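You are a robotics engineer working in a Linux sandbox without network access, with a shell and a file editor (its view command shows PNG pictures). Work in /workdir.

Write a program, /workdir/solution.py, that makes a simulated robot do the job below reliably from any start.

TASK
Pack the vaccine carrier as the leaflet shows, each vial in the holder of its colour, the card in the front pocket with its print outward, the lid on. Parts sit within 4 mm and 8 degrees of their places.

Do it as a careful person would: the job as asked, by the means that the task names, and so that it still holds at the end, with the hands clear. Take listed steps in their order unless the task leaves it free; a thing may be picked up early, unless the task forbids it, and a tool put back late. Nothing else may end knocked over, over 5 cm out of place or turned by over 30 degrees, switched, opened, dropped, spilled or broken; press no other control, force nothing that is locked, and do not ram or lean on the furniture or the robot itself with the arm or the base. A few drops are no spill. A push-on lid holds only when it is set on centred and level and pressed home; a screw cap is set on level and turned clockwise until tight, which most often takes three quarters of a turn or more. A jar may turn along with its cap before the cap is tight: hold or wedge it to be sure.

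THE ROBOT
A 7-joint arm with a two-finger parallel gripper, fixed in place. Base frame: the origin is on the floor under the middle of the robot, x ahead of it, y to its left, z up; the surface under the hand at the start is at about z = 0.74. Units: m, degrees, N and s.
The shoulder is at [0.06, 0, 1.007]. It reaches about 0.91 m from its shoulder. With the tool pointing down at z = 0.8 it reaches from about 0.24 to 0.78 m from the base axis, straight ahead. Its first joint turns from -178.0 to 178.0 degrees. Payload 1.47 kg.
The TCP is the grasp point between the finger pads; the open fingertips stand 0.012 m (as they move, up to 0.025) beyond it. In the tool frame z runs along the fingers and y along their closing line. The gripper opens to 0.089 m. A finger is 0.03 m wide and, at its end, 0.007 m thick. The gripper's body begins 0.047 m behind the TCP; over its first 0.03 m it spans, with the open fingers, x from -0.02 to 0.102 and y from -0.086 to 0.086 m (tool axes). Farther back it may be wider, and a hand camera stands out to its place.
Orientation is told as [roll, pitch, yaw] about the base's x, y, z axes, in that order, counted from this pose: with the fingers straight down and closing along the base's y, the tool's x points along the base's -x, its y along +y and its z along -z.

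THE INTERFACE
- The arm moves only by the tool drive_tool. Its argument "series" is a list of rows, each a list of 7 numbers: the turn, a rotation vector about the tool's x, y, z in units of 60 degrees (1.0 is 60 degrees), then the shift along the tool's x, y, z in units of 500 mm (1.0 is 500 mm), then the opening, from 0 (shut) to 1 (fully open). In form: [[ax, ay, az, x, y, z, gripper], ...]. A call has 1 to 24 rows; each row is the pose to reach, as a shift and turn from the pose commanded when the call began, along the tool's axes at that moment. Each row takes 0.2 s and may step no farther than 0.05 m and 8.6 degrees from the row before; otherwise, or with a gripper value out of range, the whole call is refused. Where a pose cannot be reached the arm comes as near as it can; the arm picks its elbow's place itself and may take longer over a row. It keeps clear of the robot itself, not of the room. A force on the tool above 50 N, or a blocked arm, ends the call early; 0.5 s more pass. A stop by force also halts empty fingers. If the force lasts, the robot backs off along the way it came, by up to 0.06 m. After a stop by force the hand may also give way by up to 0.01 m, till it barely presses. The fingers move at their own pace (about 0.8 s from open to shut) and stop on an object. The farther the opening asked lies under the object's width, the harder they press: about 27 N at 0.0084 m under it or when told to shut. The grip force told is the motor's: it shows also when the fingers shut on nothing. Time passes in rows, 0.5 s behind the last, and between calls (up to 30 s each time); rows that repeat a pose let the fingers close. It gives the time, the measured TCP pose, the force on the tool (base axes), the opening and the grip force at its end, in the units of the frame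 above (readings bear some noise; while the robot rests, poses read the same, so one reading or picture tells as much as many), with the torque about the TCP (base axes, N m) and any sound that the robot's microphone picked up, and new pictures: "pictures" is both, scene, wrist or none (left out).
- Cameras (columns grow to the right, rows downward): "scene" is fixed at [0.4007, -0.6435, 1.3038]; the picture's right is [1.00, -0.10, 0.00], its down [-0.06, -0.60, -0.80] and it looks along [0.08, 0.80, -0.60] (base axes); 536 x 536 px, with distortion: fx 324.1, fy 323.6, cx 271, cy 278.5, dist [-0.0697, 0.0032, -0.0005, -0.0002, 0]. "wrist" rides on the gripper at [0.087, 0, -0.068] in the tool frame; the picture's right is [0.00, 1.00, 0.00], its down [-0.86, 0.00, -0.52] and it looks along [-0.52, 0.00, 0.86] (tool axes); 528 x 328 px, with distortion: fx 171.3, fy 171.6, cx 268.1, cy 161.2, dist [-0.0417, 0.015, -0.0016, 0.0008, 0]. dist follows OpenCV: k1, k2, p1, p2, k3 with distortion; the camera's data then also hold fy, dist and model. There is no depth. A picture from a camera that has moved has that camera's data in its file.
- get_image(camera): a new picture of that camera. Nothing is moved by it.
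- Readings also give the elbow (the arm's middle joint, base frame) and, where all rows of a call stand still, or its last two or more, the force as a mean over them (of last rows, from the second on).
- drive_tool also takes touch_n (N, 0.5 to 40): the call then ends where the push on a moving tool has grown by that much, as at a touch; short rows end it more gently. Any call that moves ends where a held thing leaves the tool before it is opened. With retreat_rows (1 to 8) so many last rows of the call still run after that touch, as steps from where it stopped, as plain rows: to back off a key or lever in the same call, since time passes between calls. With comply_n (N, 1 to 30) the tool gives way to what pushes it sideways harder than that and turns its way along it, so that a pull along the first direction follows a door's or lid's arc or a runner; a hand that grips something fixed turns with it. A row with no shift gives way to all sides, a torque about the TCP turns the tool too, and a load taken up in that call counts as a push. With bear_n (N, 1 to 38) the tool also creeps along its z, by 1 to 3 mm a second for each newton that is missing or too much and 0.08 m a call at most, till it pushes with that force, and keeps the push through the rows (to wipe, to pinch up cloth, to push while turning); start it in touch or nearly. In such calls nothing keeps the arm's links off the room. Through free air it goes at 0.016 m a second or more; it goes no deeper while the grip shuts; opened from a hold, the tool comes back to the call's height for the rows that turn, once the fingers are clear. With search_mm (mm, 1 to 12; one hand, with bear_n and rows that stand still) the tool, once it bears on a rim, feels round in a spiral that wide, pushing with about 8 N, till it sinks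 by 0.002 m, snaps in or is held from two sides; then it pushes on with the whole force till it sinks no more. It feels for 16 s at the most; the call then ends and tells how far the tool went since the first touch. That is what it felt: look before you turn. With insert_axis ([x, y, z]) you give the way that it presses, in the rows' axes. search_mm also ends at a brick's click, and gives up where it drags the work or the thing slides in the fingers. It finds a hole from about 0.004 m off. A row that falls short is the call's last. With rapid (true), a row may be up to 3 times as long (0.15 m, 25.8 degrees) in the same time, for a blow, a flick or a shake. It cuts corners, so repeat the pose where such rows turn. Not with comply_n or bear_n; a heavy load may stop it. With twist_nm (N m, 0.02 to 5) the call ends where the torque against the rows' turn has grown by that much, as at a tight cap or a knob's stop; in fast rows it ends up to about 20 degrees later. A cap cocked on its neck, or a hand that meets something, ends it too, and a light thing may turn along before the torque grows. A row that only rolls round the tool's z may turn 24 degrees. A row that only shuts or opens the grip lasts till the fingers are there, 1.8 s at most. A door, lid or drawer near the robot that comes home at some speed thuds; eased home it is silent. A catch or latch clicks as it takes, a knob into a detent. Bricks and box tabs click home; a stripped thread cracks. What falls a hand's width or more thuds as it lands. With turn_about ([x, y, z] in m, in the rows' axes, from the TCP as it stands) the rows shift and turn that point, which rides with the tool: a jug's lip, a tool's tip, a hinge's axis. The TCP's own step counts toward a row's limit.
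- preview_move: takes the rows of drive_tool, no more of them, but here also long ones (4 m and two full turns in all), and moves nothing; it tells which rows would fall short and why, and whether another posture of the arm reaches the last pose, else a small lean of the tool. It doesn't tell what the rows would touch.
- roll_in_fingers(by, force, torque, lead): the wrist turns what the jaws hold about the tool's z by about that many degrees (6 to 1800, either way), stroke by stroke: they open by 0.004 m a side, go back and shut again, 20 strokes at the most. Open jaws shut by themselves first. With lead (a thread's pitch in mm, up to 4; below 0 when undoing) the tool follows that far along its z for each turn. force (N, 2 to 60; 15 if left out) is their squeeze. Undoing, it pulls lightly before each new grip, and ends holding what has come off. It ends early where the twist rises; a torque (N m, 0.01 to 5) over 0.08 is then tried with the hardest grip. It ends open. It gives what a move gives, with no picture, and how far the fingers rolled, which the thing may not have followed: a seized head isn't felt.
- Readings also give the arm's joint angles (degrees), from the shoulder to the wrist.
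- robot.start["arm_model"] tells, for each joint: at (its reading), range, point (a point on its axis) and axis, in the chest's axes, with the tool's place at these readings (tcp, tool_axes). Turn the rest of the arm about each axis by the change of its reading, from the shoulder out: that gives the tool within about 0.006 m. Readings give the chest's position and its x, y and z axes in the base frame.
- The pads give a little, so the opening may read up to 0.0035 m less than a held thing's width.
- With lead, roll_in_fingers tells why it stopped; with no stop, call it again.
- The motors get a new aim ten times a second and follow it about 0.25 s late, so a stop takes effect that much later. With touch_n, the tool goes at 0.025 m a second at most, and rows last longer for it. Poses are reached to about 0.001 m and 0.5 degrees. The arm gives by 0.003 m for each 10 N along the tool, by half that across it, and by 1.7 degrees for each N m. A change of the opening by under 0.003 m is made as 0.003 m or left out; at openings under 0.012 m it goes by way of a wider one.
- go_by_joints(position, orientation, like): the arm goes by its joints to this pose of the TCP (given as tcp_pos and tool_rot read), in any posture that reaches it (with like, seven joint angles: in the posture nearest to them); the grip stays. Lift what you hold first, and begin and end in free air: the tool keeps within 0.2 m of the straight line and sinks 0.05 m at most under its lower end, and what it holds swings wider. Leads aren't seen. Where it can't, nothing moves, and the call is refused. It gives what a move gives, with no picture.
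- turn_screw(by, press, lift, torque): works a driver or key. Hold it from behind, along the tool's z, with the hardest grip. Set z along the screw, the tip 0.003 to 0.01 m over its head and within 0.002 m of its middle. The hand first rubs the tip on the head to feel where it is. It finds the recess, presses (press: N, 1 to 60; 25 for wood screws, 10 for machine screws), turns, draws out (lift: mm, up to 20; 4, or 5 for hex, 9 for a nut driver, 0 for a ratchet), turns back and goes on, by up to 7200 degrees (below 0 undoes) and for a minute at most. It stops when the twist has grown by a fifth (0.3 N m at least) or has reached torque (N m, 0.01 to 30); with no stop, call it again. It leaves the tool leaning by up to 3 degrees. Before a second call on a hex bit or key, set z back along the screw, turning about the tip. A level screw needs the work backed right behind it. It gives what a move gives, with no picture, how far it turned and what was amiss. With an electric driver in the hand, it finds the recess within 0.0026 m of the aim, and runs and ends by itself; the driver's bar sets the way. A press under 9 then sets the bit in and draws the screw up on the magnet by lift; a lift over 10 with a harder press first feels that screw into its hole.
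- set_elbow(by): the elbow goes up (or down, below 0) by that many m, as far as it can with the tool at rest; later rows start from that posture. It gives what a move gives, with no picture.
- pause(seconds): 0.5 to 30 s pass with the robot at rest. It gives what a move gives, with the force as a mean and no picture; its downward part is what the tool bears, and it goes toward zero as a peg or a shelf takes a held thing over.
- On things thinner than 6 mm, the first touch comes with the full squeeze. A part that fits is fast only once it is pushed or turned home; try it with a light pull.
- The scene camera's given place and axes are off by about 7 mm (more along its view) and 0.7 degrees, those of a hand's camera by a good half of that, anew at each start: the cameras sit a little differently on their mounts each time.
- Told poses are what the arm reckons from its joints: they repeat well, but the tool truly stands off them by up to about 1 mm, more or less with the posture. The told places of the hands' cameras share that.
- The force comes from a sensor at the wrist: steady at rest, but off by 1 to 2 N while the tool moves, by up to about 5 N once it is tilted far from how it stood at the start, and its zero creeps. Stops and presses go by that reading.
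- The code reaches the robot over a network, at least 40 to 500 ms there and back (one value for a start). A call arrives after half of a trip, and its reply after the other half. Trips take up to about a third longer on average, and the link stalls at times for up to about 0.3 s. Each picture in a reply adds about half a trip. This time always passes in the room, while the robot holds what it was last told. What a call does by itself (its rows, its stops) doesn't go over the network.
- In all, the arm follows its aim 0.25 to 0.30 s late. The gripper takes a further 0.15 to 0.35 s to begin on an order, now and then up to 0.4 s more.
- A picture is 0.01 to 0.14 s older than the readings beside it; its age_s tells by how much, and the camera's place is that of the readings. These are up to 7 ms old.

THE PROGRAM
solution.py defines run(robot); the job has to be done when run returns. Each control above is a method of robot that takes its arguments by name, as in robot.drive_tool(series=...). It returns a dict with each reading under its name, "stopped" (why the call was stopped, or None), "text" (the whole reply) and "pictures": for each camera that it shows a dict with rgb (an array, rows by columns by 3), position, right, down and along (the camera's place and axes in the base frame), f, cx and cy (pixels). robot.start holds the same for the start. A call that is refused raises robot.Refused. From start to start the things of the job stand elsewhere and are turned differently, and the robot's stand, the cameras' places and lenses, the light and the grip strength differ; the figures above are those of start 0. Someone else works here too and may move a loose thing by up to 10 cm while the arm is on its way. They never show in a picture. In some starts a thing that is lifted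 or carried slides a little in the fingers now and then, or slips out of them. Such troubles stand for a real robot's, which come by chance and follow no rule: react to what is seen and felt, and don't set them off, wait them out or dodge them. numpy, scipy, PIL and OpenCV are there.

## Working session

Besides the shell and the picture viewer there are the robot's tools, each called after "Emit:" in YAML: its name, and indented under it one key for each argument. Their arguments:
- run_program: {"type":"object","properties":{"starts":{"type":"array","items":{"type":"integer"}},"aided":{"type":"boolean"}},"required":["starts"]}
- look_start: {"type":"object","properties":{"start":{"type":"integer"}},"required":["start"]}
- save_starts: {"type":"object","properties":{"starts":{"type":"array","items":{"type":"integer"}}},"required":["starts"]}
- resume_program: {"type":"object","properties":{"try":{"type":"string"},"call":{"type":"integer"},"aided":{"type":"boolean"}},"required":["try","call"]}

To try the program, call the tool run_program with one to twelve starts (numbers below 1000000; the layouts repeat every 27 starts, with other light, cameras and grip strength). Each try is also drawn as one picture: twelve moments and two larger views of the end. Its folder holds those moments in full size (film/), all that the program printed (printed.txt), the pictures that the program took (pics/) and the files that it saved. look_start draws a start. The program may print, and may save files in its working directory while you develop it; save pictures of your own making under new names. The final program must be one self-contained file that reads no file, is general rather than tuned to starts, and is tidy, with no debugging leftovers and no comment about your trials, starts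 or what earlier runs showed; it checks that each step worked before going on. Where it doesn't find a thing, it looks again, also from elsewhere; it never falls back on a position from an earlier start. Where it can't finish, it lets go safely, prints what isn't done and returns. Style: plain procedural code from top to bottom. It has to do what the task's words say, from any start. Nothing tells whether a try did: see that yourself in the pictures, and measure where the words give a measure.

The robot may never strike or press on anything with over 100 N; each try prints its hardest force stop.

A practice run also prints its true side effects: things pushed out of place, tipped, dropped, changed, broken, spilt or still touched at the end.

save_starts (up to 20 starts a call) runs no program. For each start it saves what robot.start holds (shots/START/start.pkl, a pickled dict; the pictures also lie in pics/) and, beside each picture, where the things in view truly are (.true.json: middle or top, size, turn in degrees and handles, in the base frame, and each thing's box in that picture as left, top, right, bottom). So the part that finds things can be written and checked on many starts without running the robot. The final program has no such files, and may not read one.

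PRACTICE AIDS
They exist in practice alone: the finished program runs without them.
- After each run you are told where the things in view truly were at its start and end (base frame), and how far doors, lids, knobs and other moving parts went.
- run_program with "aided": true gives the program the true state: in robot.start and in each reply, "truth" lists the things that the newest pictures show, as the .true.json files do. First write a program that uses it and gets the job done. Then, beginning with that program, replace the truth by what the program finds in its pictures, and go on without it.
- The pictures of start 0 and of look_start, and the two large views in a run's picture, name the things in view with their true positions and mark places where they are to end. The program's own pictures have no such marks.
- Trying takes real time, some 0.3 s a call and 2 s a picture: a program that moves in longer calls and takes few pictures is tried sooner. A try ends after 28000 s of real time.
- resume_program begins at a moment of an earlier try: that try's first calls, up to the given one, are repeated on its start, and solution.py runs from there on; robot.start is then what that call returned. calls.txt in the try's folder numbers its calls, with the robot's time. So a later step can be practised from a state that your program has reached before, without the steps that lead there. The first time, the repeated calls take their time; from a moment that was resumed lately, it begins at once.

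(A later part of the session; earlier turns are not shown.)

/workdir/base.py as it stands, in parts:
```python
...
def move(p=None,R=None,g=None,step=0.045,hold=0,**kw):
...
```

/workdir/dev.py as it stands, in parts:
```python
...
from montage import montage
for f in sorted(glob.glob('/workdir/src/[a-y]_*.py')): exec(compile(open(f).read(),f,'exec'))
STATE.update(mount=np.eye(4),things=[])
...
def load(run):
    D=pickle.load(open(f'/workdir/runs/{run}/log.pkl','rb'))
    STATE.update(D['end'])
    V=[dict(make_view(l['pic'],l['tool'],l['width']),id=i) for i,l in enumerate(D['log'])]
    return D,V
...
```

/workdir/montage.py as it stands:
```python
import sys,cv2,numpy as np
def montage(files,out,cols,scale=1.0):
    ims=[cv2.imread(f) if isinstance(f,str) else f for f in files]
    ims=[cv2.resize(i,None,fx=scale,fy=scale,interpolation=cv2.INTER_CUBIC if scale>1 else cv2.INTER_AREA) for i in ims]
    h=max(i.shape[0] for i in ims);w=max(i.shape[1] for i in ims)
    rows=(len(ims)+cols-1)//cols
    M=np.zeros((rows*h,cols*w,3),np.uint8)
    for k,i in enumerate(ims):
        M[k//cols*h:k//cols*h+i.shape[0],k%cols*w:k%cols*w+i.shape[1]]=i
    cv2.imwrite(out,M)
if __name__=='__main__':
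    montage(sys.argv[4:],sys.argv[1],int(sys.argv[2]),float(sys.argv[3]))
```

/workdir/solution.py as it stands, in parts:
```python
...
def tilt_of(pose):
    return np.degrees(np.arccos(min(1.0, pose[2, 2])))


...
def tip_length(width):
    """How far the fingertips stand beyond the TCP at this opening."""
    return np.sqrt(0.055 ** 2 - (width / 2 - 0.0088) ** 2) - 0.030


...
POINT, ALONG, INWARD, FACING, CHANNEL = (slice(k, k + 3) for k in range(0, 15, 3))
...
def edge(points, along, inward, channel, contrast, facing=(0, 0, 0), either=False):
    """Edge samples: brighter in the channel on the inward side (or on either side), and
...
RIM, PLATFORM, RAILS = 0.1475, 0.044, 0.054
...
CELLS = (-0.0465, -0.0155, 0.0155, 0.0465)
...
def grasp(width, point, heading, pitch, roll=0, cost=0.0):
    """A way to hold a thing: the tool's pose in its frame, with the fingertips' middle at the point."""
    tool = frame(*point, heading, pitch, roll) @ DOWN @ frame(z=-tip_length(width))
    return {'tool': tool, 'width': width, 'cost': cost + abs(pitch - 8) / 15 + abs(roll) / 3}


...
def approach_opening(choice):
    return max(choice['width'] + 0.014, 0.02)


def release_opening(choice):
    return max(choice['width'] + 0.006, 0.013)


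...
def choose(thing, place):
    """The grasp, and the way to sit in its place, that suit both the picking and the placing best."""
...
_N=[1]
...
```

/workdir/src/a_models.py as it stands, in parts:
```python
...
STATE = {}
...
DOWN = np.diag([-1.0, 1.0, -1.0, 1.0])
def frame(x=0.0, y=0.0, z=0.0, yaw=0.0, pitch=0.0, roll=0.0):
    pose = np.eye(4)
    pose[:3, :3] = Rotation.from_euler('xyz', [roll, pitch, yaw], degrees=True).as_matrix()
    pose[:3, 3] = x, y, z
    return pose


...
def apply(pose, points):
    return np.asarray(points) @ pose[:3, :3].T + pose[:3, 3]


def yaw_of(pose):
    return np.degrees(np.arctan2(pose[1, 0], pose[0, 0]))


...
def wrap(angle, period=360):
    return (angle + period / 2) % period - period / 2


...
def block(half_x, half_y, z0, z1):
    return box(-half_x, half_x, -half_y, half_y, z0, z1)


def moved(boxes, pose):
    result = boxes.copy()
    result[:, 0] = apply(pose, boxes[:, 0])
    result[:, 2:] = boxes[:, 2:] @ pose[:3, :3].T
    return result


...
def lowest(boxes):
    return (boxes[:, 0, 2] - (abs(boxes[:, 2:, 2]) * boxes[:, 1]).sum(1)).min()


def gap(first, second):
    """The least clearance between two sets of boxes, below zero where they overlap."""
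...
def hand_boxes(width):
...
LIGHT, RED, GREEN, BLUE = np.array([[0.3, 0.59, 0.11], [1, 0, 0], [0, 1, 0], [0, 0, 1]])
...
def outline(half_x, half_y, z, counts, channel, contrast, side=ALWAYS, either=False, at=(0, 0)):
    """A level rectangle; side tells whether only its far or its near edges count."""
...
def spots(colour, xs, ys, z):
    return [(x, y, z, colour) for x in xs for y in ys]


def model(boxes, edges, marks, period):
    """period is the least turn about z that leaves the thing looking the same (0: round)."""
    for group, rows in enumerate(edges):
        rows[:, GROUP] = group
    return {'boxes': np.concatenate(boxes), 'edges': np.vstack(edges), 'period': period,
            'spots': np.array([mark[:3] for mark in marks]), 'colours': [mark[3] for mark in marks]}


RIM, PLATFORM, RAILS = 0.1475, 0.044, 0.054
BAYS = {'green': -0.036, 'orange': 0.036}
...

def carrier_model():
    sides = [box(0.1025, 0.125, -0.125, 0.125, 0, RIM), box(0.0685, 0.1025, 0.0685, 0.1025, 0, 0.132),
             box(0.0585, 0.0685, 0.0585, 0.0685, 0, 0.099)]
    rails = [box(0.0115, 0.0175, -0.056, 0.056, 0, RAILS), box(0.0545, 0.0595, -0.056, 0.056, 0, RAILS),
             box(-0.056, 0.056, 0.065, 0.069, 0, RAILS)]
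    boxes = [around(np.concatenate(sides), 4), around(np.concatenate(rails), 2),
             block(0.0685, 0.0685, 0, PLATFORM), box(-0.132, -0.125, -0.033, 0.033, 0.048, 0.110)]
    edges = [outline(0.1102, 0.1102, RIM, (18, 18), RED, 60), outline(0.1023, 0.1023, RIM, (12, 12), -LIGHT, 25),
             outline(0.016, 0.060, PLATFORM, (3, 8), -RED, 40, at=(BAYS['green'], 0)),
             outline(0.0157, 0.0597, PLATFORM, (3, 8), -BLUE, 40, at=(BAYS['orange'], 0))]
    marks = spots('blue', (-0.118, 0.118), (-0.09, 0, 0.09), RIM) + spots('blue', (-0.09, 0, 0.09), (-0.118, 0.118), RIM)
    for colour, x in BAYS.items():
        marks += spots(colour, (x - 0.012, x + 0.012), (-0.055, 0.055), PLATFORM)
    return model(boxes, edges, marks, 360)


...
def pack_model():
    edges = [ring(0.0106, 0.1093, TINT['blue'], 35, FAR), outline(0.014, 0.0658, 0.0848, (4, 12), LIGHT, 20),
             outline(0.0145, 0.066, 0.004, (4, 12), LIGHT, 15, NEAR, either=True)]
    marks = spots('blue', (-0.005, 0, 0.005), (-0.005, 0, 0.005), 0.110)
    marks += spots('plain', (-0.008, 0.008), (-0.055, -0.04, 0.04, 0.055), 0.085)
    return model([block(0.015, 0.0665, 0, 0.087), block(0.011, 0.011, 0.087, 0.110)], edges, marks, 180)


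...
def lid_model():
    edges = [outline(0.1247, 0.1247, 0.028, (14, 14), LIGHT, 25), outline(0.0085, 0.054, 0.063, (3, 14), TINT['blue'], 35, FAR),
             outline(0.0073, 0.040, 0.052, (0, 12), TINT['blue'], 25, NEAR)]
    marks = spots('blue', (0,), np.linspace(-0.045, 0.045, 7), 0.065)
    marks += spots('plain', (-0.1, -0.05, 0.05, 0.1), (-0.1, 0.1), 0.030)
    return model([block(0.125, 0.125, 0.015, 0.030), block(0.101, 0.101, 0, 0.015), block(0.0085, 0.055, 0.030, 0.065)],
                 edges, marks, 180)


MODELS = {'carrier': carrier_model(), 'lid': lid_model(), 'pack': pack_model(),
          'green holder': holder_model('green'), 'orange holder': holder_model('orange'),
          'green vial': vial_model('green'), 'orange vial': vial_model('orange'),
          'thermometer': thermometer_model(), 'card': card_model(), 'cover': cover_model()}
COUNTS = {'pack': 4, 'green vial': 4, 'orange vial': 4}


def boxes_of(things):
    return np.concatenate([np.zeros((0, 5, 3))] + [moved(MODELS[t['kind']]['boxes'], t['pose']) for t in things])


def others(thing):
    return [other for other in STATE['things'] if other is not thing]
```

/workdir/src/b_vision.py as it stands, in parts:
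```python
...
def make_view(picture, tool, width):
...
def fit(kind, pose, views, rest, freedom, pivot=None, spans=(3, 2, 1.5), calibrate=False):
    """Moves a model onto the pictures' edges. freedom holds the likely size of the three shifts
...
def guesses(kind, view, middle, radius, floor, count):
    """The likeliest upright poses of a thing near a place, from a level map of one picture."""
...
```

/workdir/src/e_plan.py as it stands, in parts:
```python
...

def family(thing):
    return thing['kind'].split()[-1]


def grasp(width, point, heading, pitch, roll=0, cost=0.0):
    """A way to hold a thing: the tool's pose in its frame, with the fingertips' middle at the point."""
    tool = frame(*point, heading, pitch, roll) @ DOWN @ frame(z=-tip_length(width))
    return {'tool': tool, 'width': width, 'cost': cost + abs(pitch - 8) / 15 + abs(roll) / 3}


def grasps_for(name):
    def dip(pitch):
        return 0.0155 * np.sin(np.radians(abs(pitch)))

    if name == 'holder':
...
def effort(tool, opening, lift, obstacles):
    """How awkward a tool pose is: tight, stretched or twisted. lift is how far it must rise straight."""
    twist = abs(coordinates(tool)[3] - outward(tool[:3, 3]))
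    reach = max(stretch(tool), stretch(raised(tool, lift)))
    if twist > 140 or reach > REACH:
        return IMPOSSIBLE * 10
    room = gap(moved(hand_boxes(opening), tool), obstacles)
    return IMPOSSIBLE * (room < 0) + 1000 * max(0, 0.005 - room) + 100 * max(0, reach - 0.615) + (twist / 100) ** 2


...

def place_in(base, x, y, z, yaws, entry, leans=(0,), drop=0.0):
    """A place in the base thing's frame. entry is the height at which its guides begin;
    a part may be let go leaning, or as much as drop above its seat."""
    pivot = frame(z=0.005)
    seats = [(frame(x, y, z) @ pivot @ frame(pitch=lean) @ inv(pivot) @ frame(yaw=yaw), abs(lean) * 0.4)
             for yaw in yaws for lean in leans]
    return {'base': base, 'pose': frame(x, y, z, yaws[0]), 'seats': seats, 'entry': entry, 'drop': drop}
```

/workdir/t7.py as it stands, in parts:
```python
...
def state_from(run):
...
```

View /workdir/v/a.png

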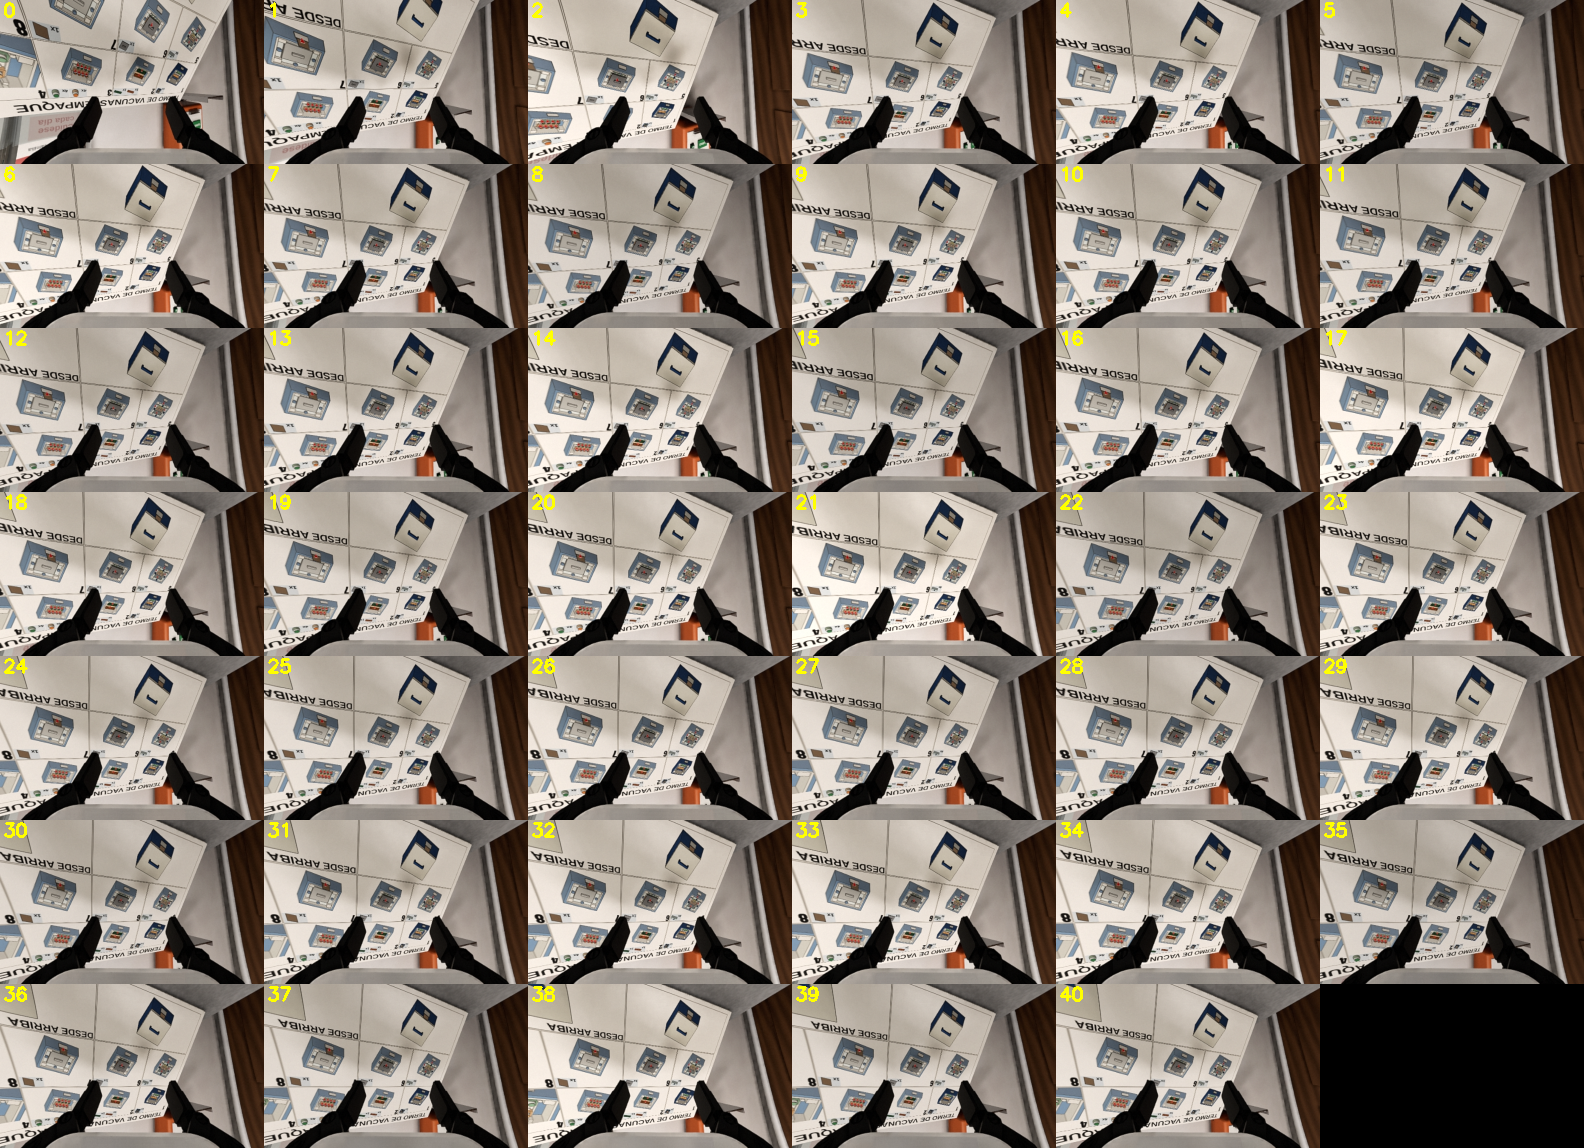

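```bash
cd /workdir && cp -r src src_v1 && python3 - <<'E'
import re
p='src/a_models.py';s=open(p).read()
s=s.replace('''def carrier_model():
    sides''','''def carrier_model(empty):
    """The carrier with the labels on its floor, or by its rim alone."""
    sides''')
s=s.replace('''    edges = [outline(0.1102, 0.1102, RIM, (18, 18), RED, 60), outline(0.1023, 0.1023, RIM, (12, 12), -LIGHT, 25),
             outline(0.016, 0.060, PLATFORM, (3, 8), -RED, 40, at=(BAYS['green'], 0)),
             outline(0.0157, 0.0597, PLATFORM, (3, 8), -BLUE, 40, at=(BAYS['orange'], 0))]
    marks = spots('blue', (-0.118, 0.118), (-0.09, 0, 0.09), RIM) + spots('blue', (-0.09, 0, 0.09), (-0.118, 0.118), RIM)
''','''    edges = [outline(0.1102, 0.1102, RIM, (18, 18), RED, 60), outline(0.1023, 0.1023, RIM, (12, 12), -LIGHT, 25)]
    marks = spots('blue', (-0.118, 0.118), (-0.09, 0, 0.09), RIM) + spots('blue', (-0.09, 0, 0.09), (-0.118, 0.118), RIM)
    if not empty:
        return model(boxes, edges, marks, 90)
    edges += [outline(0.016, 0.060, PLATFORM, (3, 8), -RED, 40, at=(BAYS['green'], 0)),
              outline(0.0157, 0.0597, PLATFORM, (3, 8), -BLUE, 40, at=(BAYS['orange'], 0))]
''')
s=s.replace('''    return model([block(0.125, 0.125, 0.015, 0.030), block(0.101, 0.101, 0, 0.015), block''','''    return model([block(0.125, 0.125, 0.009, 0.030), block(0.101, 0.101, 0, 0.009), block''')
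s=s.replace('''MODELS = {'carrier': carrier_model(), 'lid': lid_model(), 'pack': pack_model(),''','''MODELS = {'empty carrier': carrier_model(True), 'carrier': carrier_model(False), 'lid': lid_model(), 'pack': pack_model(),''')
s=s.replace('''COUNTS = {'pack': 4, 'green vial': 4, 'orange vial': 4}
''','''COUNTS = {'lid': 1, 'pack': 4, 'green holder': 1, 'orange holder': 1, 'green vial': 4, 'orange vial': 4,
          'thermometer': 1, 'card': 1, 'cover': 1}
''')
s+='''def family(thing):
    return thing['kind'].split()[-1]


def height_of(thing):
    boxes = MODELS[thing['kind']]['boxes']
    return (boxes[:, 0, 2] + boxes[:, 1, 2]).max()


def top_of(thing):
    return apply(thing['pose'], [0, 0, height_of(thing)])


'''
open(p,'w').write(s)
E
cat > src/c_motion.py <<'E'
# ---------------------------------------------------------------- moving the arm

REACH, FOLDED, FULL_OPENING = 0.638, 0.22, 0.0897


def note(reply):
    STATE['reply'] = reply
    STATE['tool'] = frame(*reply['tcp_pos'], *reply['tool_rot'][::-1]) @ DOWN
    if STATE['held']:
        STATE['held']['pose'] = STATE['tool'] @ STATE['held']['hold']
    return reply


def stretch(tool):
    """How far this tool pose stretches the arm, from the shoulder to the wrist."""
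    wrist = tool[:3, 3] - 0.247 * tool[:3, 2] - STATE['shoulder']
    along = wrist @ tool[:3, 2]
    return np.hypot(along, norm(wrist - along * tool[:3, 2]) - 0.076)


def within_reach(tool):
    while stretch(tool) > REACH + 0.002 and tool[0, 3] > 0.2:
        tool = frame(x=-0.001) @ tool
    return tool


def outward(point):
    """The heading over this point that leaves the last joint in the middle of its range."""
    return 180 + np.degrees(np.arctan2(point[1], point[0] - STATE['shoulder'][0]))


def coordinates(tool, last_joint=0.0):
    """Place, heading, pitch and roll; the heading is counted the way the last joint can turn."""
    roll, pitch, heading = Rotation.from_matrix((tool @ DOWN)[:3, :3]).as_euler('xyz', degrees=True)
    middle = outward(tool[:3, 3]) - last_joint
    return np.array([*tool[:3, 3], middle + wrap(heading - middle), pitch, roll])


def drive(poses, **options):
    """Runs the poses as rows. Tells whether a touch ended them; a slip or any other stop is raised."""
    rows = []
    for pose in poses:
        step = inv(STATE['tool']) @ pose
        turn = Rotation.from_matrix(step[:3, :3]).as_rotvec(degrees=True)
        rows.append([float(value) for value in (*turn / 60, *step[:3, 3] / 0.5, STATE['opening'] / FULL_OPENING)])
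    reply = note(STATE['robot'].drive_tool(series=rows, **options))
    stop, held = reply['stopped'] or '', STATE['held']
    if held and ('left the tool' in stop or reply['width'] < STATE['opening'] + 0.0005):
        STATE['held'] = None
        forget(held)
        raise RuntimeError(f"the {held['kind']} slipped out of the fingers")
    if stop and 'as was asked' not in stop:
        raise RuntimeError('the arm was stopped on its way')
    return bool(stop)


def glide(goal, pace=0.04, **options):
    """Moves along a straight line, pace m a row at the most. Tells whether a touch ended the move."""
    for _ in range(12):
        start = coordinates(STATE['tool'], STATE['reply']['joint angles'][6])
        change = coordinates(goal) - start
        count = max(norm(change[:3]) / pace, (abs(change[3]) + norm(change[4:])) / 7.5, 1)
        shares = np.linspace(0, 1, int(np.ceil(count)) + 1)[1:]
        if pace > 0.01 and count > 1:
            shares = np.cumsum(np.hstack([0.3, 0.7, np.ones(len(shares) - 1), 0.7, 0.3]))
            shares /= shares[-1]
        poses = [within_reach(frame(*(start + share * change)) @ DOWN) for share in shares[:22]]
        if drive(poses + poses[-1:] * 2, **options):
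            return True
        if norm(STATE['tool'][:3, 3] - poses[-1][:3, 3]) > 0.008:
            break
        if len(shares) <= 22:
            return False
    raise RuntimeError('the arm fell short of its goal')


def set_opening(width):
    STATE['opening'] = float(np.clip(width, 0, FULL_OPENING))
    drive([STATE['tool']] * 3)
    return STATE['reply']['width']


def raised(tool, height):
    return frame(z=height) @ tool


def overhead(tool):
    """The tool pose, raised till the hand and its load pass over everything on the table."""
    boxes = hand_boxes(STATE['opening'])
    held = STATE['held']
    if held:
        boxes = np.concatenate([boxes, moved(MODELS[held['kind']]['boxes'], held['hold'])])
    top = max([STATE['table'] + RIM] + [-lowest(moved(boxes_of([thing]), DOWN)) for thing in others(held)])
    return raised(tool, max(0.0, top + 0.025 - lowest(moved(boxes, tool))))


def rise(pace=0.04):
    above = overhead(STATE['tool'])
    if above[2, 3] > STATE['tool'][2, 3] + 0.002:
        glide(above, pace)


def travel(goal):
    """Goes up, across and down to a pose."""
    rise()
    glide(overhead(goal))
    if overhead(goal)[2, 3] > goal[2, 3] + 0.001:
        glide(goal)


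def go_home():
    """Takes the empty hand high above the table, with the arm in its plain posture."""
    rise()
    if STATE['tool'][2, 3] < STATE['table'] + 0.29:
        glide(raised(STATE['tool'], STATE['table'] + 0.30 - STATE['tool'][2, 3]))
    note(STATE['robot'].go_by_joints(position=[0.42, 0.08, float(STATE['table']) + 0.34], orientation=[0, 0, -168],
                                     like=[12, -15, 0, 110, 0, 80, 0]))


def look():
    picture = STATE['robot'].get_image(camera='wrist')['pictures']['wrist']
    return make_view(picture, STATE['tool'], STATE['reply']['width'])


def watch(point, distance, heading, pitch, roll=0.0):
    """Takes a picture with the point in the clear part of the wrist camera's view."""
    back = frame(*(np.array([0.26, 0, -0.966]) * distance - STATE['camera']))
    while pitch > 0 and stretch(frame(*point, heading, pitch, roll) @ DOWN @ back) < FOLDED:
        pitch -= 3
    travel(frame(*point, heading, pitch, roll) @ DOWN @ back)
    return look()


E
cat > src/d_find.py <<'E'
# ---------------------------------------------------------------- finding the things

TRAY = 0.004
CALIBRATION_VIEWS = ((-115, 5, 0.27), (-65, 28, 0.20), (15, 0, 0.23), (65, 28, 0.20), (115, 8, 0.26))
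STATIONS = (((-0.12, -0.36, 40), (-0.02, -0.30, 20), (-0.15, 0.38, 20), (0.02, 0.28, 25)),
            ((0.05, -0.42, 35), (-0.15, -0.45, 0), (-0.20, -0.15, 35), (-0.22, 0.15, 15), (-0.10, 0.52, 25)))


def standing(kind, shift=0.008, height=0.004):
    """The freedom of a thing that stands upright."""
    return shift, shift, height, 0, 0, 600 * shift if MODELS[kind]['period'] else 0


def merit(result):
    return result['edges'] * (0.5 + 0.5 * np.fmin(result['colour'], 1)) * (result['seen'] >= 10)


def search(kind, views, middle, radius, known, count=1):
    """The best fits of a kind near a place that do not stand in a known thing or in each other."""
    rest, results, chosen = boxes_of(known), [], []
    floor = STATE['table'] + (0 if 'carrier' in kind or kind == 'lid' else TRAY)
    for view in views:
        for pose in guesses(kind, view, middle, radius, floor, count + 1 + COUNTS.get(kind, 1)):
            if gap(moved(MODELS[kind]['boxes'], pose), rest) > -0.008:
                results.append(fit(kind, pose, views, rest, standing(kind), spans=(4, 2.5, 1.5)))
        chosen = []
        for result in sorted(results, key=merit, reverse=True):
            boxes = moved(MODELS[kind]['boxes'], result['pose'])
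            sound = (merit(result) > 0.45 and result['colour'] > 0.2 and abs(result['pose'][2, 3] - floor) < 0.01
                     and result['seen'] > 0.3 * len(MODELS[kind]['edges']))
            if sound and len(chosen) < count and gap(boxes, boxes_of(chosen)) > -0.004:
                chosen.append(dict(result, kind=kind, packed=False))
        if len(chosen) == count and merit(chosen[-1]) > 0.8:
            break
    return chosen


def spot_carrier(kind, places):
    """Looks at one place after the other till the carrier is seen; gives its pose and the picture."""
    for x, y in places:
        point = np.array([x, y, STATE['table']])
        view = watch(point, 0.45, outward(point), 22)
        for result in search(kind, [view], point, 0.25, [STATE['held']] if STATE['held'] else []):
            return result['pose'], view
    raise RuntimeError('the carrier is not to be seen')


def find_carrier():
    """Finds the carrier and, on it, the table's height and how the wrist camera sits on its mount."""
    pose, view = spot_carrier('empty carrier', ((0.60, 0.12), (0.55, -0.15), (0.50, 0.38)))
    point = apply(pose, [0, 0, RIM])
    views = [view] + [watch(point, distance, outward(point) + turn, pitch) for turn, pitch, distance in CALIBRATION_VIEWS]
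    for spans in (6, 4, 3), (2, 1.5):
        result = fit('empty carrier', pose, views, boxes_of([]), standing('carrier'), spans=spans, calibrate=True)
        pose = result['pose']
    if merit(result) < 0.7:
        STATE['mount'] = np.eye(4)
        raise RuntimeError('the pictures of the carrier do not agree')
    STATE['table'] = pose[2, 3]
    STATE['carrier'] = {'kind': 'carrier', 'pose': pose, 'packed': True}
    STATE['things'] = [STATE['carrier']]


def shift_carrier(pose):
    """Notes that the carrier, with all that is in it, stands at this pose."""
    turn = yaw_of(pose) - yaw_of(STATE['carrier']['pose'])
    change = pose @ frame(yaw=wrap(turn, 90) - turn) @ inv(STATE['carrier']['pose'])
    for thing in STATE['things']:
        if thing['packed']:
            thing['pose'] = change @ thing['pose']


def track_carrier(view):
    """Updates the carrier's pose from a picture, and looks for it anew if the picture shows that it is gone.

    Tells whether it stood where it was thought to."""
    carrier = STATE['carrier']
    result = fit('carrier', carrier['pose'], [view], boxes_of(others(carrier)), standing('carrier', 0.002, 0.0001))
    if result['seen'] < 20:
        return True
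    if merit(result) > 0.6:
        shift = norm((result['pose'] - carrier['pose'])[:2, 3])
        shift_carrier(result['pose'])
        return shift < 0.002
    x, y = carrier['pose'][:2, 3]
    pose, view = spot_carrier('carrier', ((x, y), (x - 0.05, y - 0.15), (x - 0.05, y + 0.15)))
    point = apply(pose, [0, 0, RIM])
    views = [view] + [watch(point, 0.26, outward(point) + turn, 15) for turn in (-70, 70)]
    load = boxes_of([STATE['held']] if STATE['held'] else [])
    shift_carrier(fit('carrier', pose, views, load, standing('carrier'))['pose'])
    return False


def missing(kind):
    return COUNTS[kind] - sum(thing['kind'] == kind for thing in STATE['things'])


def forget(thing):
    """Strikes a thing from the known ones and notes where it was last thought to be."""
    STATE['things'] = others(thing)
    STATE['last places'].append(np.array([*thing['pose'][:2, 3], STATE['table'] + 0.04]))


def review(view, point):
    """Checks the loose things near a point that the picture shows well; raises if any of them is gone."""
    gone = []
    for thing in STATE['things']:
        if not thing['packed'] and norm(thing['pose'][:2, 3] - point[:2]) < 0.2:
            result = fit(thing['kind'], thing['pose'], [view], boxes_of(others(thing)), standing(thing['kind'], 0.004, 0.002))
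            if result['seen'] > 0.3 * len(MODELS[thing['kind']]['edges']) and merit(result) < 0.25:
                gone.append(thing)
    for thing in gone:
        forget(thing)
    if gone:
        raise RuntimeError(f"the {gone[0]['kind']} is no longer where it was")


def survey():
    """Looks for the missing parts: around where they were last seen, then over the whole table."""
    while STATE['last places']:
        point, views = STATE['last places'].pop(), []
        for turn, pitch in (0, 35), (-80, 10), (80, 10):
            if any(map(missing, COUNTS)):
                views.append(watch(point, 0.26, outward(point) + turn, pitch))
        for kind in filter(missing, COUNTS):
            STATE['things'] += search(kind, views, point, 0.15, STATE['things'], missing(kind))
    middle, views = STATE['carrier']['pose'][:3, 3], []
    for stations in STATIONS:
        if not any(map(missing, COUNTS)):
            break
        for x, y, pitch in stations:
            point = middle + [x, y, 0.04]
            views.append(watch(point, 0.33, outward(point), pitch))
        for side in -0.28, 0.30:
            near = sorted(views, key=lambda view: abs(view['told'][1, 3] - middle[1] - side))
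            near = [view for view in near if abs(view['told'][1, 3] - middle[1] - side) < 0.36]
            for kind in filter(missing, COUNTS):
                STATE['things'] += search(kind, near, middle + [-0.05, side, 0], 0.31, STATE['things'], missing(kind))


E
python3 - <<'E'
p='/workdir/src/e_plan.py';s=open(p).read()
s=s.replace('''def family(thing):
    return thing['kind'].split()[-1]


''','')
s=s.replace('''    return {'tool': tool, 'width': width, 'cost': cost + abs(pitch - 8) / 15 + abs(roll) / 3}''','''    return {'tool': tool, 'width': width, 'roll': roll, 'cost': cost + abs(pitch - 8) / 15 + abs(roll) / 3}''')
s=s.replace('''    if twist > 140 or reach > REACH:''','''    if twist > 140 or reach > REACH or stretch(tool) < FOLDED:''')
i=s.index('def place_in(')
s=s[:i]+'''def place_in(base, x, y, z, yaws, entry, leans=(0,), drop=0.0, detour=()):
    """A place in the base thing's frame. entry is the height at which its guides begin, and detour lists the
    shifts along x and heights that lead there. A part may be let go leaning, or as much as drop above its seat."""
    pivot = frame(z=0.005)
    seats = [(frame(x, y, z) @ pivot @ frame(pitch=lean) @ inv(pivot) @ frame(yaw=yaw), abs(lean) * 0.4)
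             for yaw in yaws for lean in leans]
    return {'base': base, 'pose': frame(x, y, z, yaws[0]), 'seats': seats, 'entry': entry, 'drop': drop, 'detour': detour}


'''
open(p,'w').write(s)
E
grep -h -B1 -A3 "^SEATED" runs/011_start4/dbg.txt runs/011_start12/dbg.txt | grep -E "fit refit (green|orange|pack|thermo|cover|card)" | awk '{print $3,$4,$(NF-9),$(NF-8),$(NF-7)}' | sort | uniq | head -50 | column -c 200; grep -h "fit refit carrier" runs/011_start{4,12,17}/dbg.txt | awk '{print $10,$11,$12}' | sort | uniq -c | sort -k2 | head -30 | column -c 200
```

```text
bash: column: command not found
bash: column: command not found
```

```bash
cd /workdir && python3 - <<'E'
p='/workdir/src/c_motion.py';s=open(p).read()
s=s.replace('''    if stop and 'as was asked' not in stop:
        raise''','''    if stop and 'as was asked' not in stop:
        STATE['headroom'] = min(STATE['headroom'] + 0.02, 0.065)
        raise''')
s=s.replace('''    raise RuntimeError('the arm fell short of its goal')''','''    STATE['awkward'] = True
    raise RuntimeError('the arm fell short of its goal')''')
s=s.replace("top + 0.025 - lowest","top + STATE['headroom'] - lowest")
i=s.index('def go_home');j=s.index('def look')
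s=s[:i]+'''def go_home():
    """Takes the empty hand from free air to high above the table, with the arm in its plain posture."""
    STATE['awkward'] = False
    note(STATE['robot'].go_by_joints(position=[0.42, 0.08, 1.08], orientation=[0, 0, -168], like=[12, -15, 0, 110, 0, 80, 0]))


'''+s[j:]
open(p,'w').write(s)
E
cat > src/f_handle.py <<'E'
# ---------------------------------------------------------------- picking

def refit(thing, views, shift=0.004, height=0.002):
    """Updates a standing thing's pose from the pictures. Tells whether it is still seen there."""
    result = fit(thing['kind'], thing['pose'], views, boxes_of(others(thing)), standing(thing['kind'], shift, height))
    if merit(result) > 0.45:
        thing['pose'] = result['pose']
    return merit(result) > 0.45


def lose(thing, why):
    forget(thing)
    raise RuntimeError(f"the {thing['kind']} {why}")


def sidestep(thing, distance):
    """The shift that lets the camera see a card's face rather than its edge."""
    return -distance * thing['pose'][:3, 0] * (thing['kind'] == 'card')


def measure_hold(thing, view, turns=(0,)):
    """Notes it if a broad thing has slid or swung in the fingers. turns are guesses at how far the pads have turned it."""
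    pivot = view['tool'] @ frame(z=0.015)
    freedom = (0.003, 0.002 if any(turns) else 0.0005, 0.004, 4 if thing['kind'] == 'lid' else 0.7, 5, 1.5)
    result = max((fit(thing['kind'], pivot @ frame(roll=turn) @ inv(pivot) @ thing['pose'], [view],
                      boxes_of(others(thing)), freedom, pivot, spans=(7, 4, 2.5, 1.5)) for turn in turns), key=merit)
    corners = MODELS[thing['kind']]['edges'][:, POINT]
    if merit(result) > 0.7 and abs(apply(result['pose'], corners) - apply(thing['pose'], corners)).max() > 0.002:
        thing['pose'], thing['hold'] = result['pose'], inv(view['tool']) @ result['pose']


def pick(thing):
    """Looks at the thing from afar and from close by, grips it and lifts it clear."""
    grip = thing['grip']
    views = [watch(top_of(thing) + sidestep(thing, 0.10), 0.22, *coordinates(thing['pose'] @ grip['tool'])[3:])]
    review(views[0], top_of(thing))
    if not refit(thing, views):
        lose(thing, 'is not where it was')
    set_opening(approach_opening(grip))
    travel(frame(*sidestep(thing, 0.05)) @ raised(thing['pose'] @ grip['tool'], 0.035))
    views.append(look())
    if not refit(dict(thing), views[1:]) or not refit(thing, views):
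        lose(thing, 'is not where it was')
    glide(raised(thing['pose'] @ grip['tool'], 0.022))
    if glide(thing['pose'] @ grip['tool'], 0.003, touch_n=4):
        lose(thing, 'cannot be reached: the fingers met something')
    width = set_opening(grip['width'] - (0.004 if thing['kind'] == 'cover' else 0.012))
    if width < STATE['opening'] + 0.0005 or not -0.004 < width - grip['width'] < 0.003 + abs(grip['roll']) / 5000:
        set_opening(approach_opening(grip))
        lose(thing, 'is not between the fingers as it should be')
    hold = inv(STATE['tool']) @ thing['pose']
    pinch = apply(hold @ grip['tool'], [0, 0, tip_length(grip['width'])])
    thing.update(hold=frame(y=-pinch[1]) @ hold, origin=thing['pose'])
    STATE['held'] = thing
    rise(0.015)
    if grip['roll']:
        measure_hold(thing, look(), np.linspace(0, -grip['roll'], 4))


# ---------------------------------------------------------------- placing

SHIFTS = ((0, 0), (0, 0), (0.0015, 0), (-0.0015, 0), (0, 0.0015), (0, -0.0015))


def over(thing, place, height, shift=(0, 0)):
    """The tool pose that holds the thing over its seat, its underside at this height above the table."""
    seat = place['base']['pose'] @ frame(*shift) @ thing['grip']['seat']
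    return raised(seat, STATE['table'] + height - seat[2, 3]) @ inv(thing['hold'])


def line_up(thing, place):
    """Brings the held thing to just above its place, measuring the carrier and the hold on the way."""
    for _ in range(3):
        travel(over(thing, place, RIM + 0.014))
        view = look()
        if track_carrier(view):
            break
    if family(thing) in ('holder', 'cover', 'lid'):
        measure_hold(thing, view)
    glide(over(thing, place, RIM + 0.014), 0.02)
    if place['entry'] < RIM:
        glide(over(thing, place, place['entry'] + 0.014), 0.02)
    if family(thing) == 'vial':
        refit(place['base'], [look()], 0.001, 0.0003)


def lower(thing, place, shift):
    """Lowers the held thing by touch. Tells whether it came down to its seat."""
    floor = (place['base']['pose'] @ thing['grip']['seat'])[2, 3] - STATE['table']
    way = [(shift[0] + aside, height, 0.002) for aside, height in place['detour']]
    way += [(shift[0], floor + 0.008, 0.003), (shift[0], floor + (place['drop'] or -0.005), 0.001)]
    glide(over(thing, place, place['entry'] + 0.014, (way[0][0], shift[1])), 0.01)
    for x, height, pace in way:
        if glide(over(thing, place, height, (x, shift[1])), pace, touch_n=3.5):
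            break
    return thing['pose'][2, 3] - STATE['table'] - floor < (0.004 if thing['kind'] == 'lid' else 0.008)


def let_go(thing, pose):
    STATE['held'] = None
    thing['pose'] = pose
    set_opening(release_opening(thing['grip']))
    glide(raised(STATE['tool'], 0.025), 0.01)
    rise()


def put(thing, place):
    """Sets the held thing in its place; where it catches on an edge, it is tried a little to the side."""
    for shift in SHIFTS:
        line_up(thing, place)
        if lower(thing, place, shift):
            return let_go(thing, place['base']['pose'] @ place['pose'])
        glide(raised(STATE['tool'], 0.012), 0.01)
    raise RuntimeError(f"the {thing['kind']} does not go into its place")


def put_back(thing):
    """Sets the held thing down, by touch, where it was taken from."""
    tool = thing['origin'] @ inv(thing['hold'])
    travel(overhead(tool))
    if not glide(raised(tool, 0.01), 0.004, touch_n=4):
        glide(raised(tool, -0.008), 0.001, touch_n=3)
    let_go(thing, thing['origin'])


def seated(thing, place):
    """Tells whether the pictures show the thing in its place. A thing seen beside it keeps the pose that it is seen in."""
    kind, views = thing['kind'], []
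    for turn in None, -80, 80:
        thing['pose'] = place['base']['pose'] @ place['pose']
        if turn or kind == 'card':
            point = top_of(thing) + sidestep(thing, 0.12)
            views.append(watch(point, 0.17, outward(point) + (turn or 100), 10))
        else:
            views.append(look())
        if not track_carrier(views[-1]):
            views = [look()]
        wanted = place['base']['pose'] @ place['pose']
        freedom = (0.003, 0.003, 0.002, 1.5, 1.5, 2 if MODELS[kind]['period'] else 0)
        result = fit(kind, wanted, views, boxes_of(others(thing)), freedom, wanted @ frame(z=height_of(thing) / 2))
        error = frame(z=-height_of(thing) / 2) @ inv(wanted) @ result['pose'] @ frame(z=height_of(thing) / 2)
        if merit(result) > 0.45 and abs(error[:3, 3]).max() < 0.004 and max(tilt_of(error), abs(yaw_of(error))) < 7:
            thing['pose'] = wanted
            if family(thing) == 'holder':
                refit(thing, views, 0.002, 0.0003)
            return True
    thing['pose'] = result['pose']
    if merit(result) < 0.45:
        forget(thing)
    return False


def press(lid):
    """Pushes the lid home with the shut fingers on the middle of its handle."""
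    set_opening(0)
    tool = lid['pose'] @ grasp(0, (0, 0, height_of(lid)), 270, 0)['tool']
    travel(raised(tool, 0.012))
    if not glide(raised(tool, -0.008), 0.001, touch_n=3):
        raise RuntimeError("the lid's handle is not under the fingers")
    drive([STATE['tool']] * 15, bear_n=36, comply_n=3)
    glide(raised(STATE['tool'], 0.04), 0.01)


E
cat > src/z_run.py <<'E'
# ---------------------------------------------------------------- the job

ATTEMPTS = 7


def free_hand():
    """Gets the hand empty and clear of everything."""
    if STATE['held']:
        put_back(STATE['held'])
    rise()
    if STATE['awkward']:
        go_home()


def fell_in(kind, place):
    """Tells whether a part that was lost right above its place has dropped into it."""
    wanted = place['base']['pose'] @ place['pose']
    if not missing(kind) or not any(norm(point[:2] - wanted[:2, 3]) < 0.01 for point in STATE['last places']):
        return None
    thing = {'kind': kind, 'pose': wanted, 'packed': False}
    STATE['things'].append(thing)
    return thing if seated(thing, place) else None


def next_part(kind, place):
    """The nearest loose part of the kind that the hand can take to the place."""
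    def loose():
        return [thing for thing in STATE['things'] if thing['kind'] == kind and not thing['packed']]

    if STATE['last places'] or not loose():
        survey()
    for thing in sorted(loose(), key=lambda thing: thing['pose'][0 if kind == 'pack' else 1, 3]):
        thing['grip'] = choose(thing, place)
        if thing['grip']:
            return thing
    raise RuntimeError(f'no {kind} is to be seen' if not loose() else f'there is no room to grip the {kind}')


def pack(kind, place):
    """Puts one part of the kind in its place, starting over after each setback. Tells whether it is there."""
    for _ in range(ATTEMPTS):
        try:
            free_hand()
            thing = fell_in(kind, place)
            if not thing:
                thing = next_part(kind, place)
                pick(thing)
                put(thing, place)
            if kind == 'lid' and seated(thing, place):
                press(thing)
            if not missing(kind) and seated(thing, place):
                thing['packed'] = True
                return True
            print(f'Setback: the {kind} is not seen in its place.')
        except (RuntimeError, STATE['robot'].Refused) as setback:
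            print(f'Setback: {setback}.')
    return False


def named(kind):
    return next(thing for thing in STATE['things'] if thing['kind'] == kind)


def leaflet_steps():
    """What goes where, in the leaflet's order; each place is worked out when its turn comes."""
    carrier = STATE['carrier']
    for colour in 'orange', 'green':
        yield colour + ' holder', place_in(carrier, BAYS[colour], 0, PLATFORM, (0, 180), RAILS, range(-6, 7))
    for colour in 'orange', 'green':
        for y in CELLS:
            yield colour + ' vial', place_in(named(colour + ' holder'), 0, y, 0.004, range(0, 360, 30), PLATFORM + 0.028)
    yield 'thermometer', place_in(carrier, 0, 0, PLATFORM, (0, 180), RAILS)
    for x, y, yaw in (-0.0855, 0, 0), (0, -0.0855, 90), (0, 0.0855, 90), (0.0855, 0, 0):
        yield 'pack', place_in(carrier, x, y, 0.020, (yaw, yaw + 180), RIM)
    yield 'cover', place_in(carrier, 0, 0, 0.099, (0, 180), 0.132, drop=0.0007)
    yield 'card', place_in(carrier, -0.1275, 0, 0.053, (0,), RIM, drop=0.002)
    yield 'lid', place_in(carrier, 0, 0, RIM - 0.009, (0, 180), RIM, detour=((0.004, RIM + 0.0035), (0.0005, RIM + 0.0035)))


def begin(robot):
    STATE.update(robot=robot, things=[], held=None, mount=np.eye(4), table=0.74, opening=FULL_OPENING, headroom=0.025,
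                 shoulder=np.add(robot.start['chest position'], robot.start['arm_model']['point'][1]))
    STATE['last places'] = []
    note(robot.start)
    STATE['camera'] = apply(inv(STATE['tool']), robot.start['pictures']['wrist']['position'])
    go_home()
    find_carrier()
    survey()


def run(robot):
    begin(robot)
    for kind, place in leaflet_steps():
        if not pack(kind, place):
            print('Not done:', kind)
            break
    free_hand()
    travel(frame(0.42, 0.08, 1.08, 192) @ DOWN)
E
cat > tail.py <<'E'


# ======== dev logging
import pickle as _pk, time as _tm, traceback as _tb, copy as _cp, builtins as _bi
_LOG=[];_TXT=[];_N=[1];_TR=[None]
def dbg(*a): _TXT.append(' '.join(str(x) for x in a))
def print(*a): dbg('PRINT',*a);_bi.print(*a)
def ps(T): return '(%.4f %.4f %.4f y%.1f t%.1f)'%(*T[:3,3],yaw_of(T),tilt_of(T))
def rs(r): return ps(r['pose'])+' e%.2f c%.2f n%d'%(r['edges'],r['colour'],r['seen'])
def _snapstate(): return _cp.deepcopy({k:v for k,v in STATE.items() if k not in('robot','reply')})
def _centre(h): return apply(h['pose'],[0,0,height_of(h)/2])
def _true(h):
    if not _TR[0]: return None
    word={'cover':'cover','pack':'pack','card':'card','lid':'lid','vial':'capped','holder':'holder','thermometer':'thermo','carrier':'vaccine carrier'}[family(h)]
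    T=[t for t in _TR[0] if word in t['name'] or (word=='cover' and 'pad' in t['name'])]
    return min(T,key=lambda t:norm(np.array(t['centre'])-_centre(h))) if T else None
def look():
    r=STATE['robot'].get_image(camera='wrist');pic=r['pictures']['wrist']
    v=make_view(pic,STATE['tool'],STATE['reply']['width']);v['id']=len(_LOG)
    who='/'.join(f.name for f in _tb.extract_stack()[-5:-1] if f.name not in('run','_run0','<module>','w','pack'))
    small=dict(pic,rgb=cv2.imencode('.jpg',np.asarray(pic['rgb'],np.uint8)[:,:,::-1],[cv2.IMWRITE_JPEG_QUALITY,96,cv2.IMWRITE_JPEG_SAMPLING_FACTOR,cv2.IMWRITE_JPEG_SAMPLING_FACTOR_444])[1])
    T=r.get('truth');_TR[0]=T['things'] if isinstance(T,dict) else T
    _LOG.append(dict(pic=small,tool=STATE['tool'],width=STATE['reply']['width'],state=_snapstate(),who=who,truth=_TR[0],call=_N[0]))
    dbg('LOOK',v['id'],who,'call',_N[0],np.round(coordinates(STATE['tool']),3).tolist(),'q',np.round(STATE['reply']['joint angles']).astype(int).tolist())
    _N[0]+=1
    h=STATE['held'];t=h and _true(h)
    if t: dbg('  TRUTH',h['kind'],t['name'],'tool-frame diff',np.round((np.array(t['centre'])-_centre(h))@STATE['tool'][:3,:3]*1000,1).tolist(),'tilt',t['tilt'],'w',STATE['reply']['width'])
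    return v
_drive0=drive
def drive(poses,**o):
    try: return _drive0(poses,**o)
    finally:
        r=STATE['reply'];_N[0]+=1;err=norm(STATE['tool'][:3,3]-poses[-1][:3,3])
        if r['stopped'] or err>.003 or o or norm(r['contact_force'])>6: dbg('  drive',_N[0]-1,o,'t',r['time_s'],'stop',(r['stopped'] or '')[:60],'err %.4f'%err,r['tcp_pos'],'F',r['contact_force'],'w',r['width'],r['joint angles'] if err>.003 and not r['stopped'] else '')
        for k in r:
            if 'sound' in k or 'hear' in k: dbg('  SOUND',_N[0]-1,r[k])
_fit0=fit
def fit(kind,pose,views,*a,**k):
    r=_fit0(kind,pose,views,*a,**k)
    who=_tb.extract_stack()[-2].name
    if who!='search' and (who!='review' or (merit(r)<.45 and r['seen']>.3*len(MODELS[kind]['edges']))):
        d=inv(pose)@r['pose']
        dbg('  fit',who,kind,[v.get('id') for v in views],rs(r),'d',np.round(d[:3,3]*1000,1).tolist(),np.round(Rotation.from_matrix(d[:3,:3]).as_rotvec(degrees=True),1).tolist())
    return r
def _wrap(name,before=None,after=None):
    f=globals()[name]
    def w(*a,**k):
        if before: before(*a,**k)
        r=f(*a,**k)
        if after: after(r,*a,**k)
        return r
    globals()[name]=w
def _count(*a): _N[0]+=1
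_wrap('go_home',None,_count)
_wrap('search',None,lambda r,kind,views,*a,**k: dbg('  search',kind,[v.get('id') for v in views],'; '.join(rs(x) for x in r)))
_wrap('choose',None,lambda c,t,p: dbg('PLAN',t['kind'],*(['effort %.1f'%c['effort'],np.round(coordinates(t['pose']@c['tool']),3).tolist(),np.round(coordinates(p['base']['pose']@c['seat']@c['tool']),3).tolist()] if c else ['NONE'])))
_wrap('pick',None,lambda r,t: dbg('PICKED',t['kind'],STATE['reply']['width'],STATE['reply']['gripper_force'],STATE['reply']['contact_force']))
_wrap('lower',None,lambda r,t,p,s: dbg('LOWERED',t['kind'],r,s,'depth %.1f'%(1000*(t['pose']-p['base']['pose']@t['grip']['seat'])[2,3]),STATE['reply']['contact_force'],ps(inv(p['base']['pose'])@t['pose'])))
def _seated(r,t,p):
    q=_true(t);s=''
    if q: s='true-wanted %s tilt %s'%(np.round((np.array(q['centre'])-apply(p['base']['pose']@p['pose'],[0,0,height_of(t)/2]))@STATE['carrier']['pose'][:3,:3]*1000,1).tolist(),q['tilt'])
    dbg('SEATED',t['kind'],r,s)
_wrap('seated',None,_seated)
_run0=run
def run(robot):
    t=_tm.process_time()
    try: globals().get('experiment',_run0)(robot)
    except Exception: print(_tb.format_exc())
    dbg('END cpu %.0f time'%(_tm.process_time()-t),STATE['reply']['time_s'],'calls',_N[0],'pics',len(_LOG))
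    _pk.dump(dict(log=_LOG,end=_snapstate()),open('log.pkl','wb'));open('dbg.txt','w').write('\n'.join(_TXT)+'\n')
    _bi.print(_TXT[-1])
E
cat > build.sh <<'E'
#!/bin/bash
# ./build.sh clean -> final; ./build.sh -> with logging; ./build.sh exp.py -> with logging and an experiment
cd /workdir
cat src/[a-z]_*.py > solution.py
if [ "$1" != clean ]; then cat tail.py $1 >> solution.py; fi
python3 -c "import ast;ast.parse(open('/workdir/solution.py').read())" && wc -l solution.py
E
python3 - <<'E'
p='/workdir/dev.py';s=open(p).read()
s=s.replace("""    V=[dict(make_view(l['pic']""","""    for l in D['log']:
        if np.ndim(l['pic']['rgb'])<3: l['pic']['rgb']=cv2.imdecode(l['pic']['rgb'],1)[:,:,::-1]
    V=[dict(make_view(l['pic']""").replace("[a-y]_*.py","[a-z]_*.py")
open(p,'w').write(s)
E
cat > exp1.py <<'E'
def experiment(robot):
    begin(robot);c=STATE['carrier']
    steps={k:p for k,p in leaflet_steps()}
    # close views of the pocket
    for dx,h,pitch,dist in (-0.1275,270,31,0.075),(-0.14,270,31,0.075),(-0.17,270,31,0.075),(-0.1275,90,31,0.075):
        cam=c['pose']@frame(dx,0,RIM+dist+0.03,h,pitch)@DOWN
        travel(cam@frame(*-STATE['camera']));look()
    pack('cover',steps['cover'])
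    place=steps['card'];t=next_part('card',place);pick(t);line_up(t,place)
    F=lambda: (np.array(STATE['reply']['contact_force'])@c['pose'][:3,:3]).round(1).tolist()
    glide(over(t,place,RIM+.014,(-.006,0)),.01);glide(over(t,place,.125,(-.006,0)),.003,touch_n=4);look()
    for dx in np.arange(-.003,.0046,.00075):
        g=over(t,place,.125,(dx,0));drive([g]*4);dbg('WALL x %.4f'%(inv(c['pose'])@t['pose'])[0,3],'aim %.4f'%(dx-.1275),F(),STATE['reply']['ft_torque'])
    for dx in .003,.002,.001,0,-.001,-.002,-.003,-.004,-.005,-.006:
        glide(over(t,place,.120,(dx,0)),.003);x0=(inv(c['pose'])@t['pose'])[0,3]
        hit=glide(over(t,place,.104,(dx,0)),.0008,touch_n=2)
        dbg('PROBE aim %.4f x0 %.4f'%(dx-.1275,x0),hit,ps(inv(c['pose'])@t['pose']),F())
        glide(over(t,place,.120,(dx,0)),.003)
    rise();put_back(t)
    lid=named('lid')
    # side views of the lid on the table and on the carrier
    pack('lid',steps['lid'])
    for z in 0.155,0.17:
        set_opening(0.03)
        cam=c['pose']@frame(-0.06,0.125+0.075,z,180,10,0)@frame(roll=-48)@DOWN
        tool=cam@frame(*-STATE['camera'])
        dbg('SIDE gap',gap(moved(hand_boxes(.03),tool),boxes_of(STATE['things'])),lowest(moved(hand_boxes(.03),tool)))
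        if gap(moved(hand_boxes(.03),tool),boxes_of(STATE['things']))>.004: travel(tool);look()
    rise();robot.get_image(camera='scene')
E
python3 - <<'E'
import sys;sys.path.insert(0,'/workdir')
from t7 import *
state_from('011_start4');c=STATE['carrier'];STATE['things']=[t for t in STATE['things'] if t['kind']!='lid']+[dict(kind='lid',pose=c['pose']@frame(z=.1385))]
for roll in -48,48:
  for y in .2,.22,.24,.26:
    cam=c['pose']@frame(-0.0,y,.16,180,10,0)@frame(roll=roll)@DOWN;tool=cam@frame(*-STATE['camera'])
    print(roll,y,np.round(tool[:3,2],2),gap(moved(hand_boxes(.03),tool),boxes_of(STATE['things'])),lowest(moved(hand_boxes(.03),tool)),stretch(tool))
E
```

```text
-48 0.2 [ 0.09  0.75 -0.66] -0.026333092768079894 0.8049766237957919 0.3913640915116554
-48 0.22 [ 0.09  0.75 -0.66] -0.01295048064090272 0.8049766237957919 0.40136923701324884
-48 0.24 [ 0.09  0.75 -0.66] 0.00043213148627442577 0.8049766237957919 0.41202708584043285
-48 0.26 [ 0.09  0.75 -0.66] 0.013814743613451572 0.8049766237957919 0.4232899550145418
48 0.2 [ 0.14 -0.74 -0.66] -0.008350642884022652 0.8052201916264186 0.5565187635946895
48 0.22 [ 0.14 -0.74 -0.66] 0.011649357115977348 0.8052201916264186 0.5721389560012596
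48 0.24 [ 0.14 -0.74 -0.66] 0.02 0.8052201916264186 0.5880023876923767
48 0.26 [ 0.14 -0.74 -0.66] 0.02 0.8052201916264186 0.6040909337095921
```

```bash
cd /workdir && sed -i 's/frame(-0.06,0.125+0.075,z,180,10,0)@frame(roll=-48)/frame(0,0.228,z,180,10,0)@frame(roll=48)/; s/for z in 0.155,0.17:/for z in 0.152,0.18:/' exp1.py && ./build.sh exp1.py
```

```text
1199 solution.py
```

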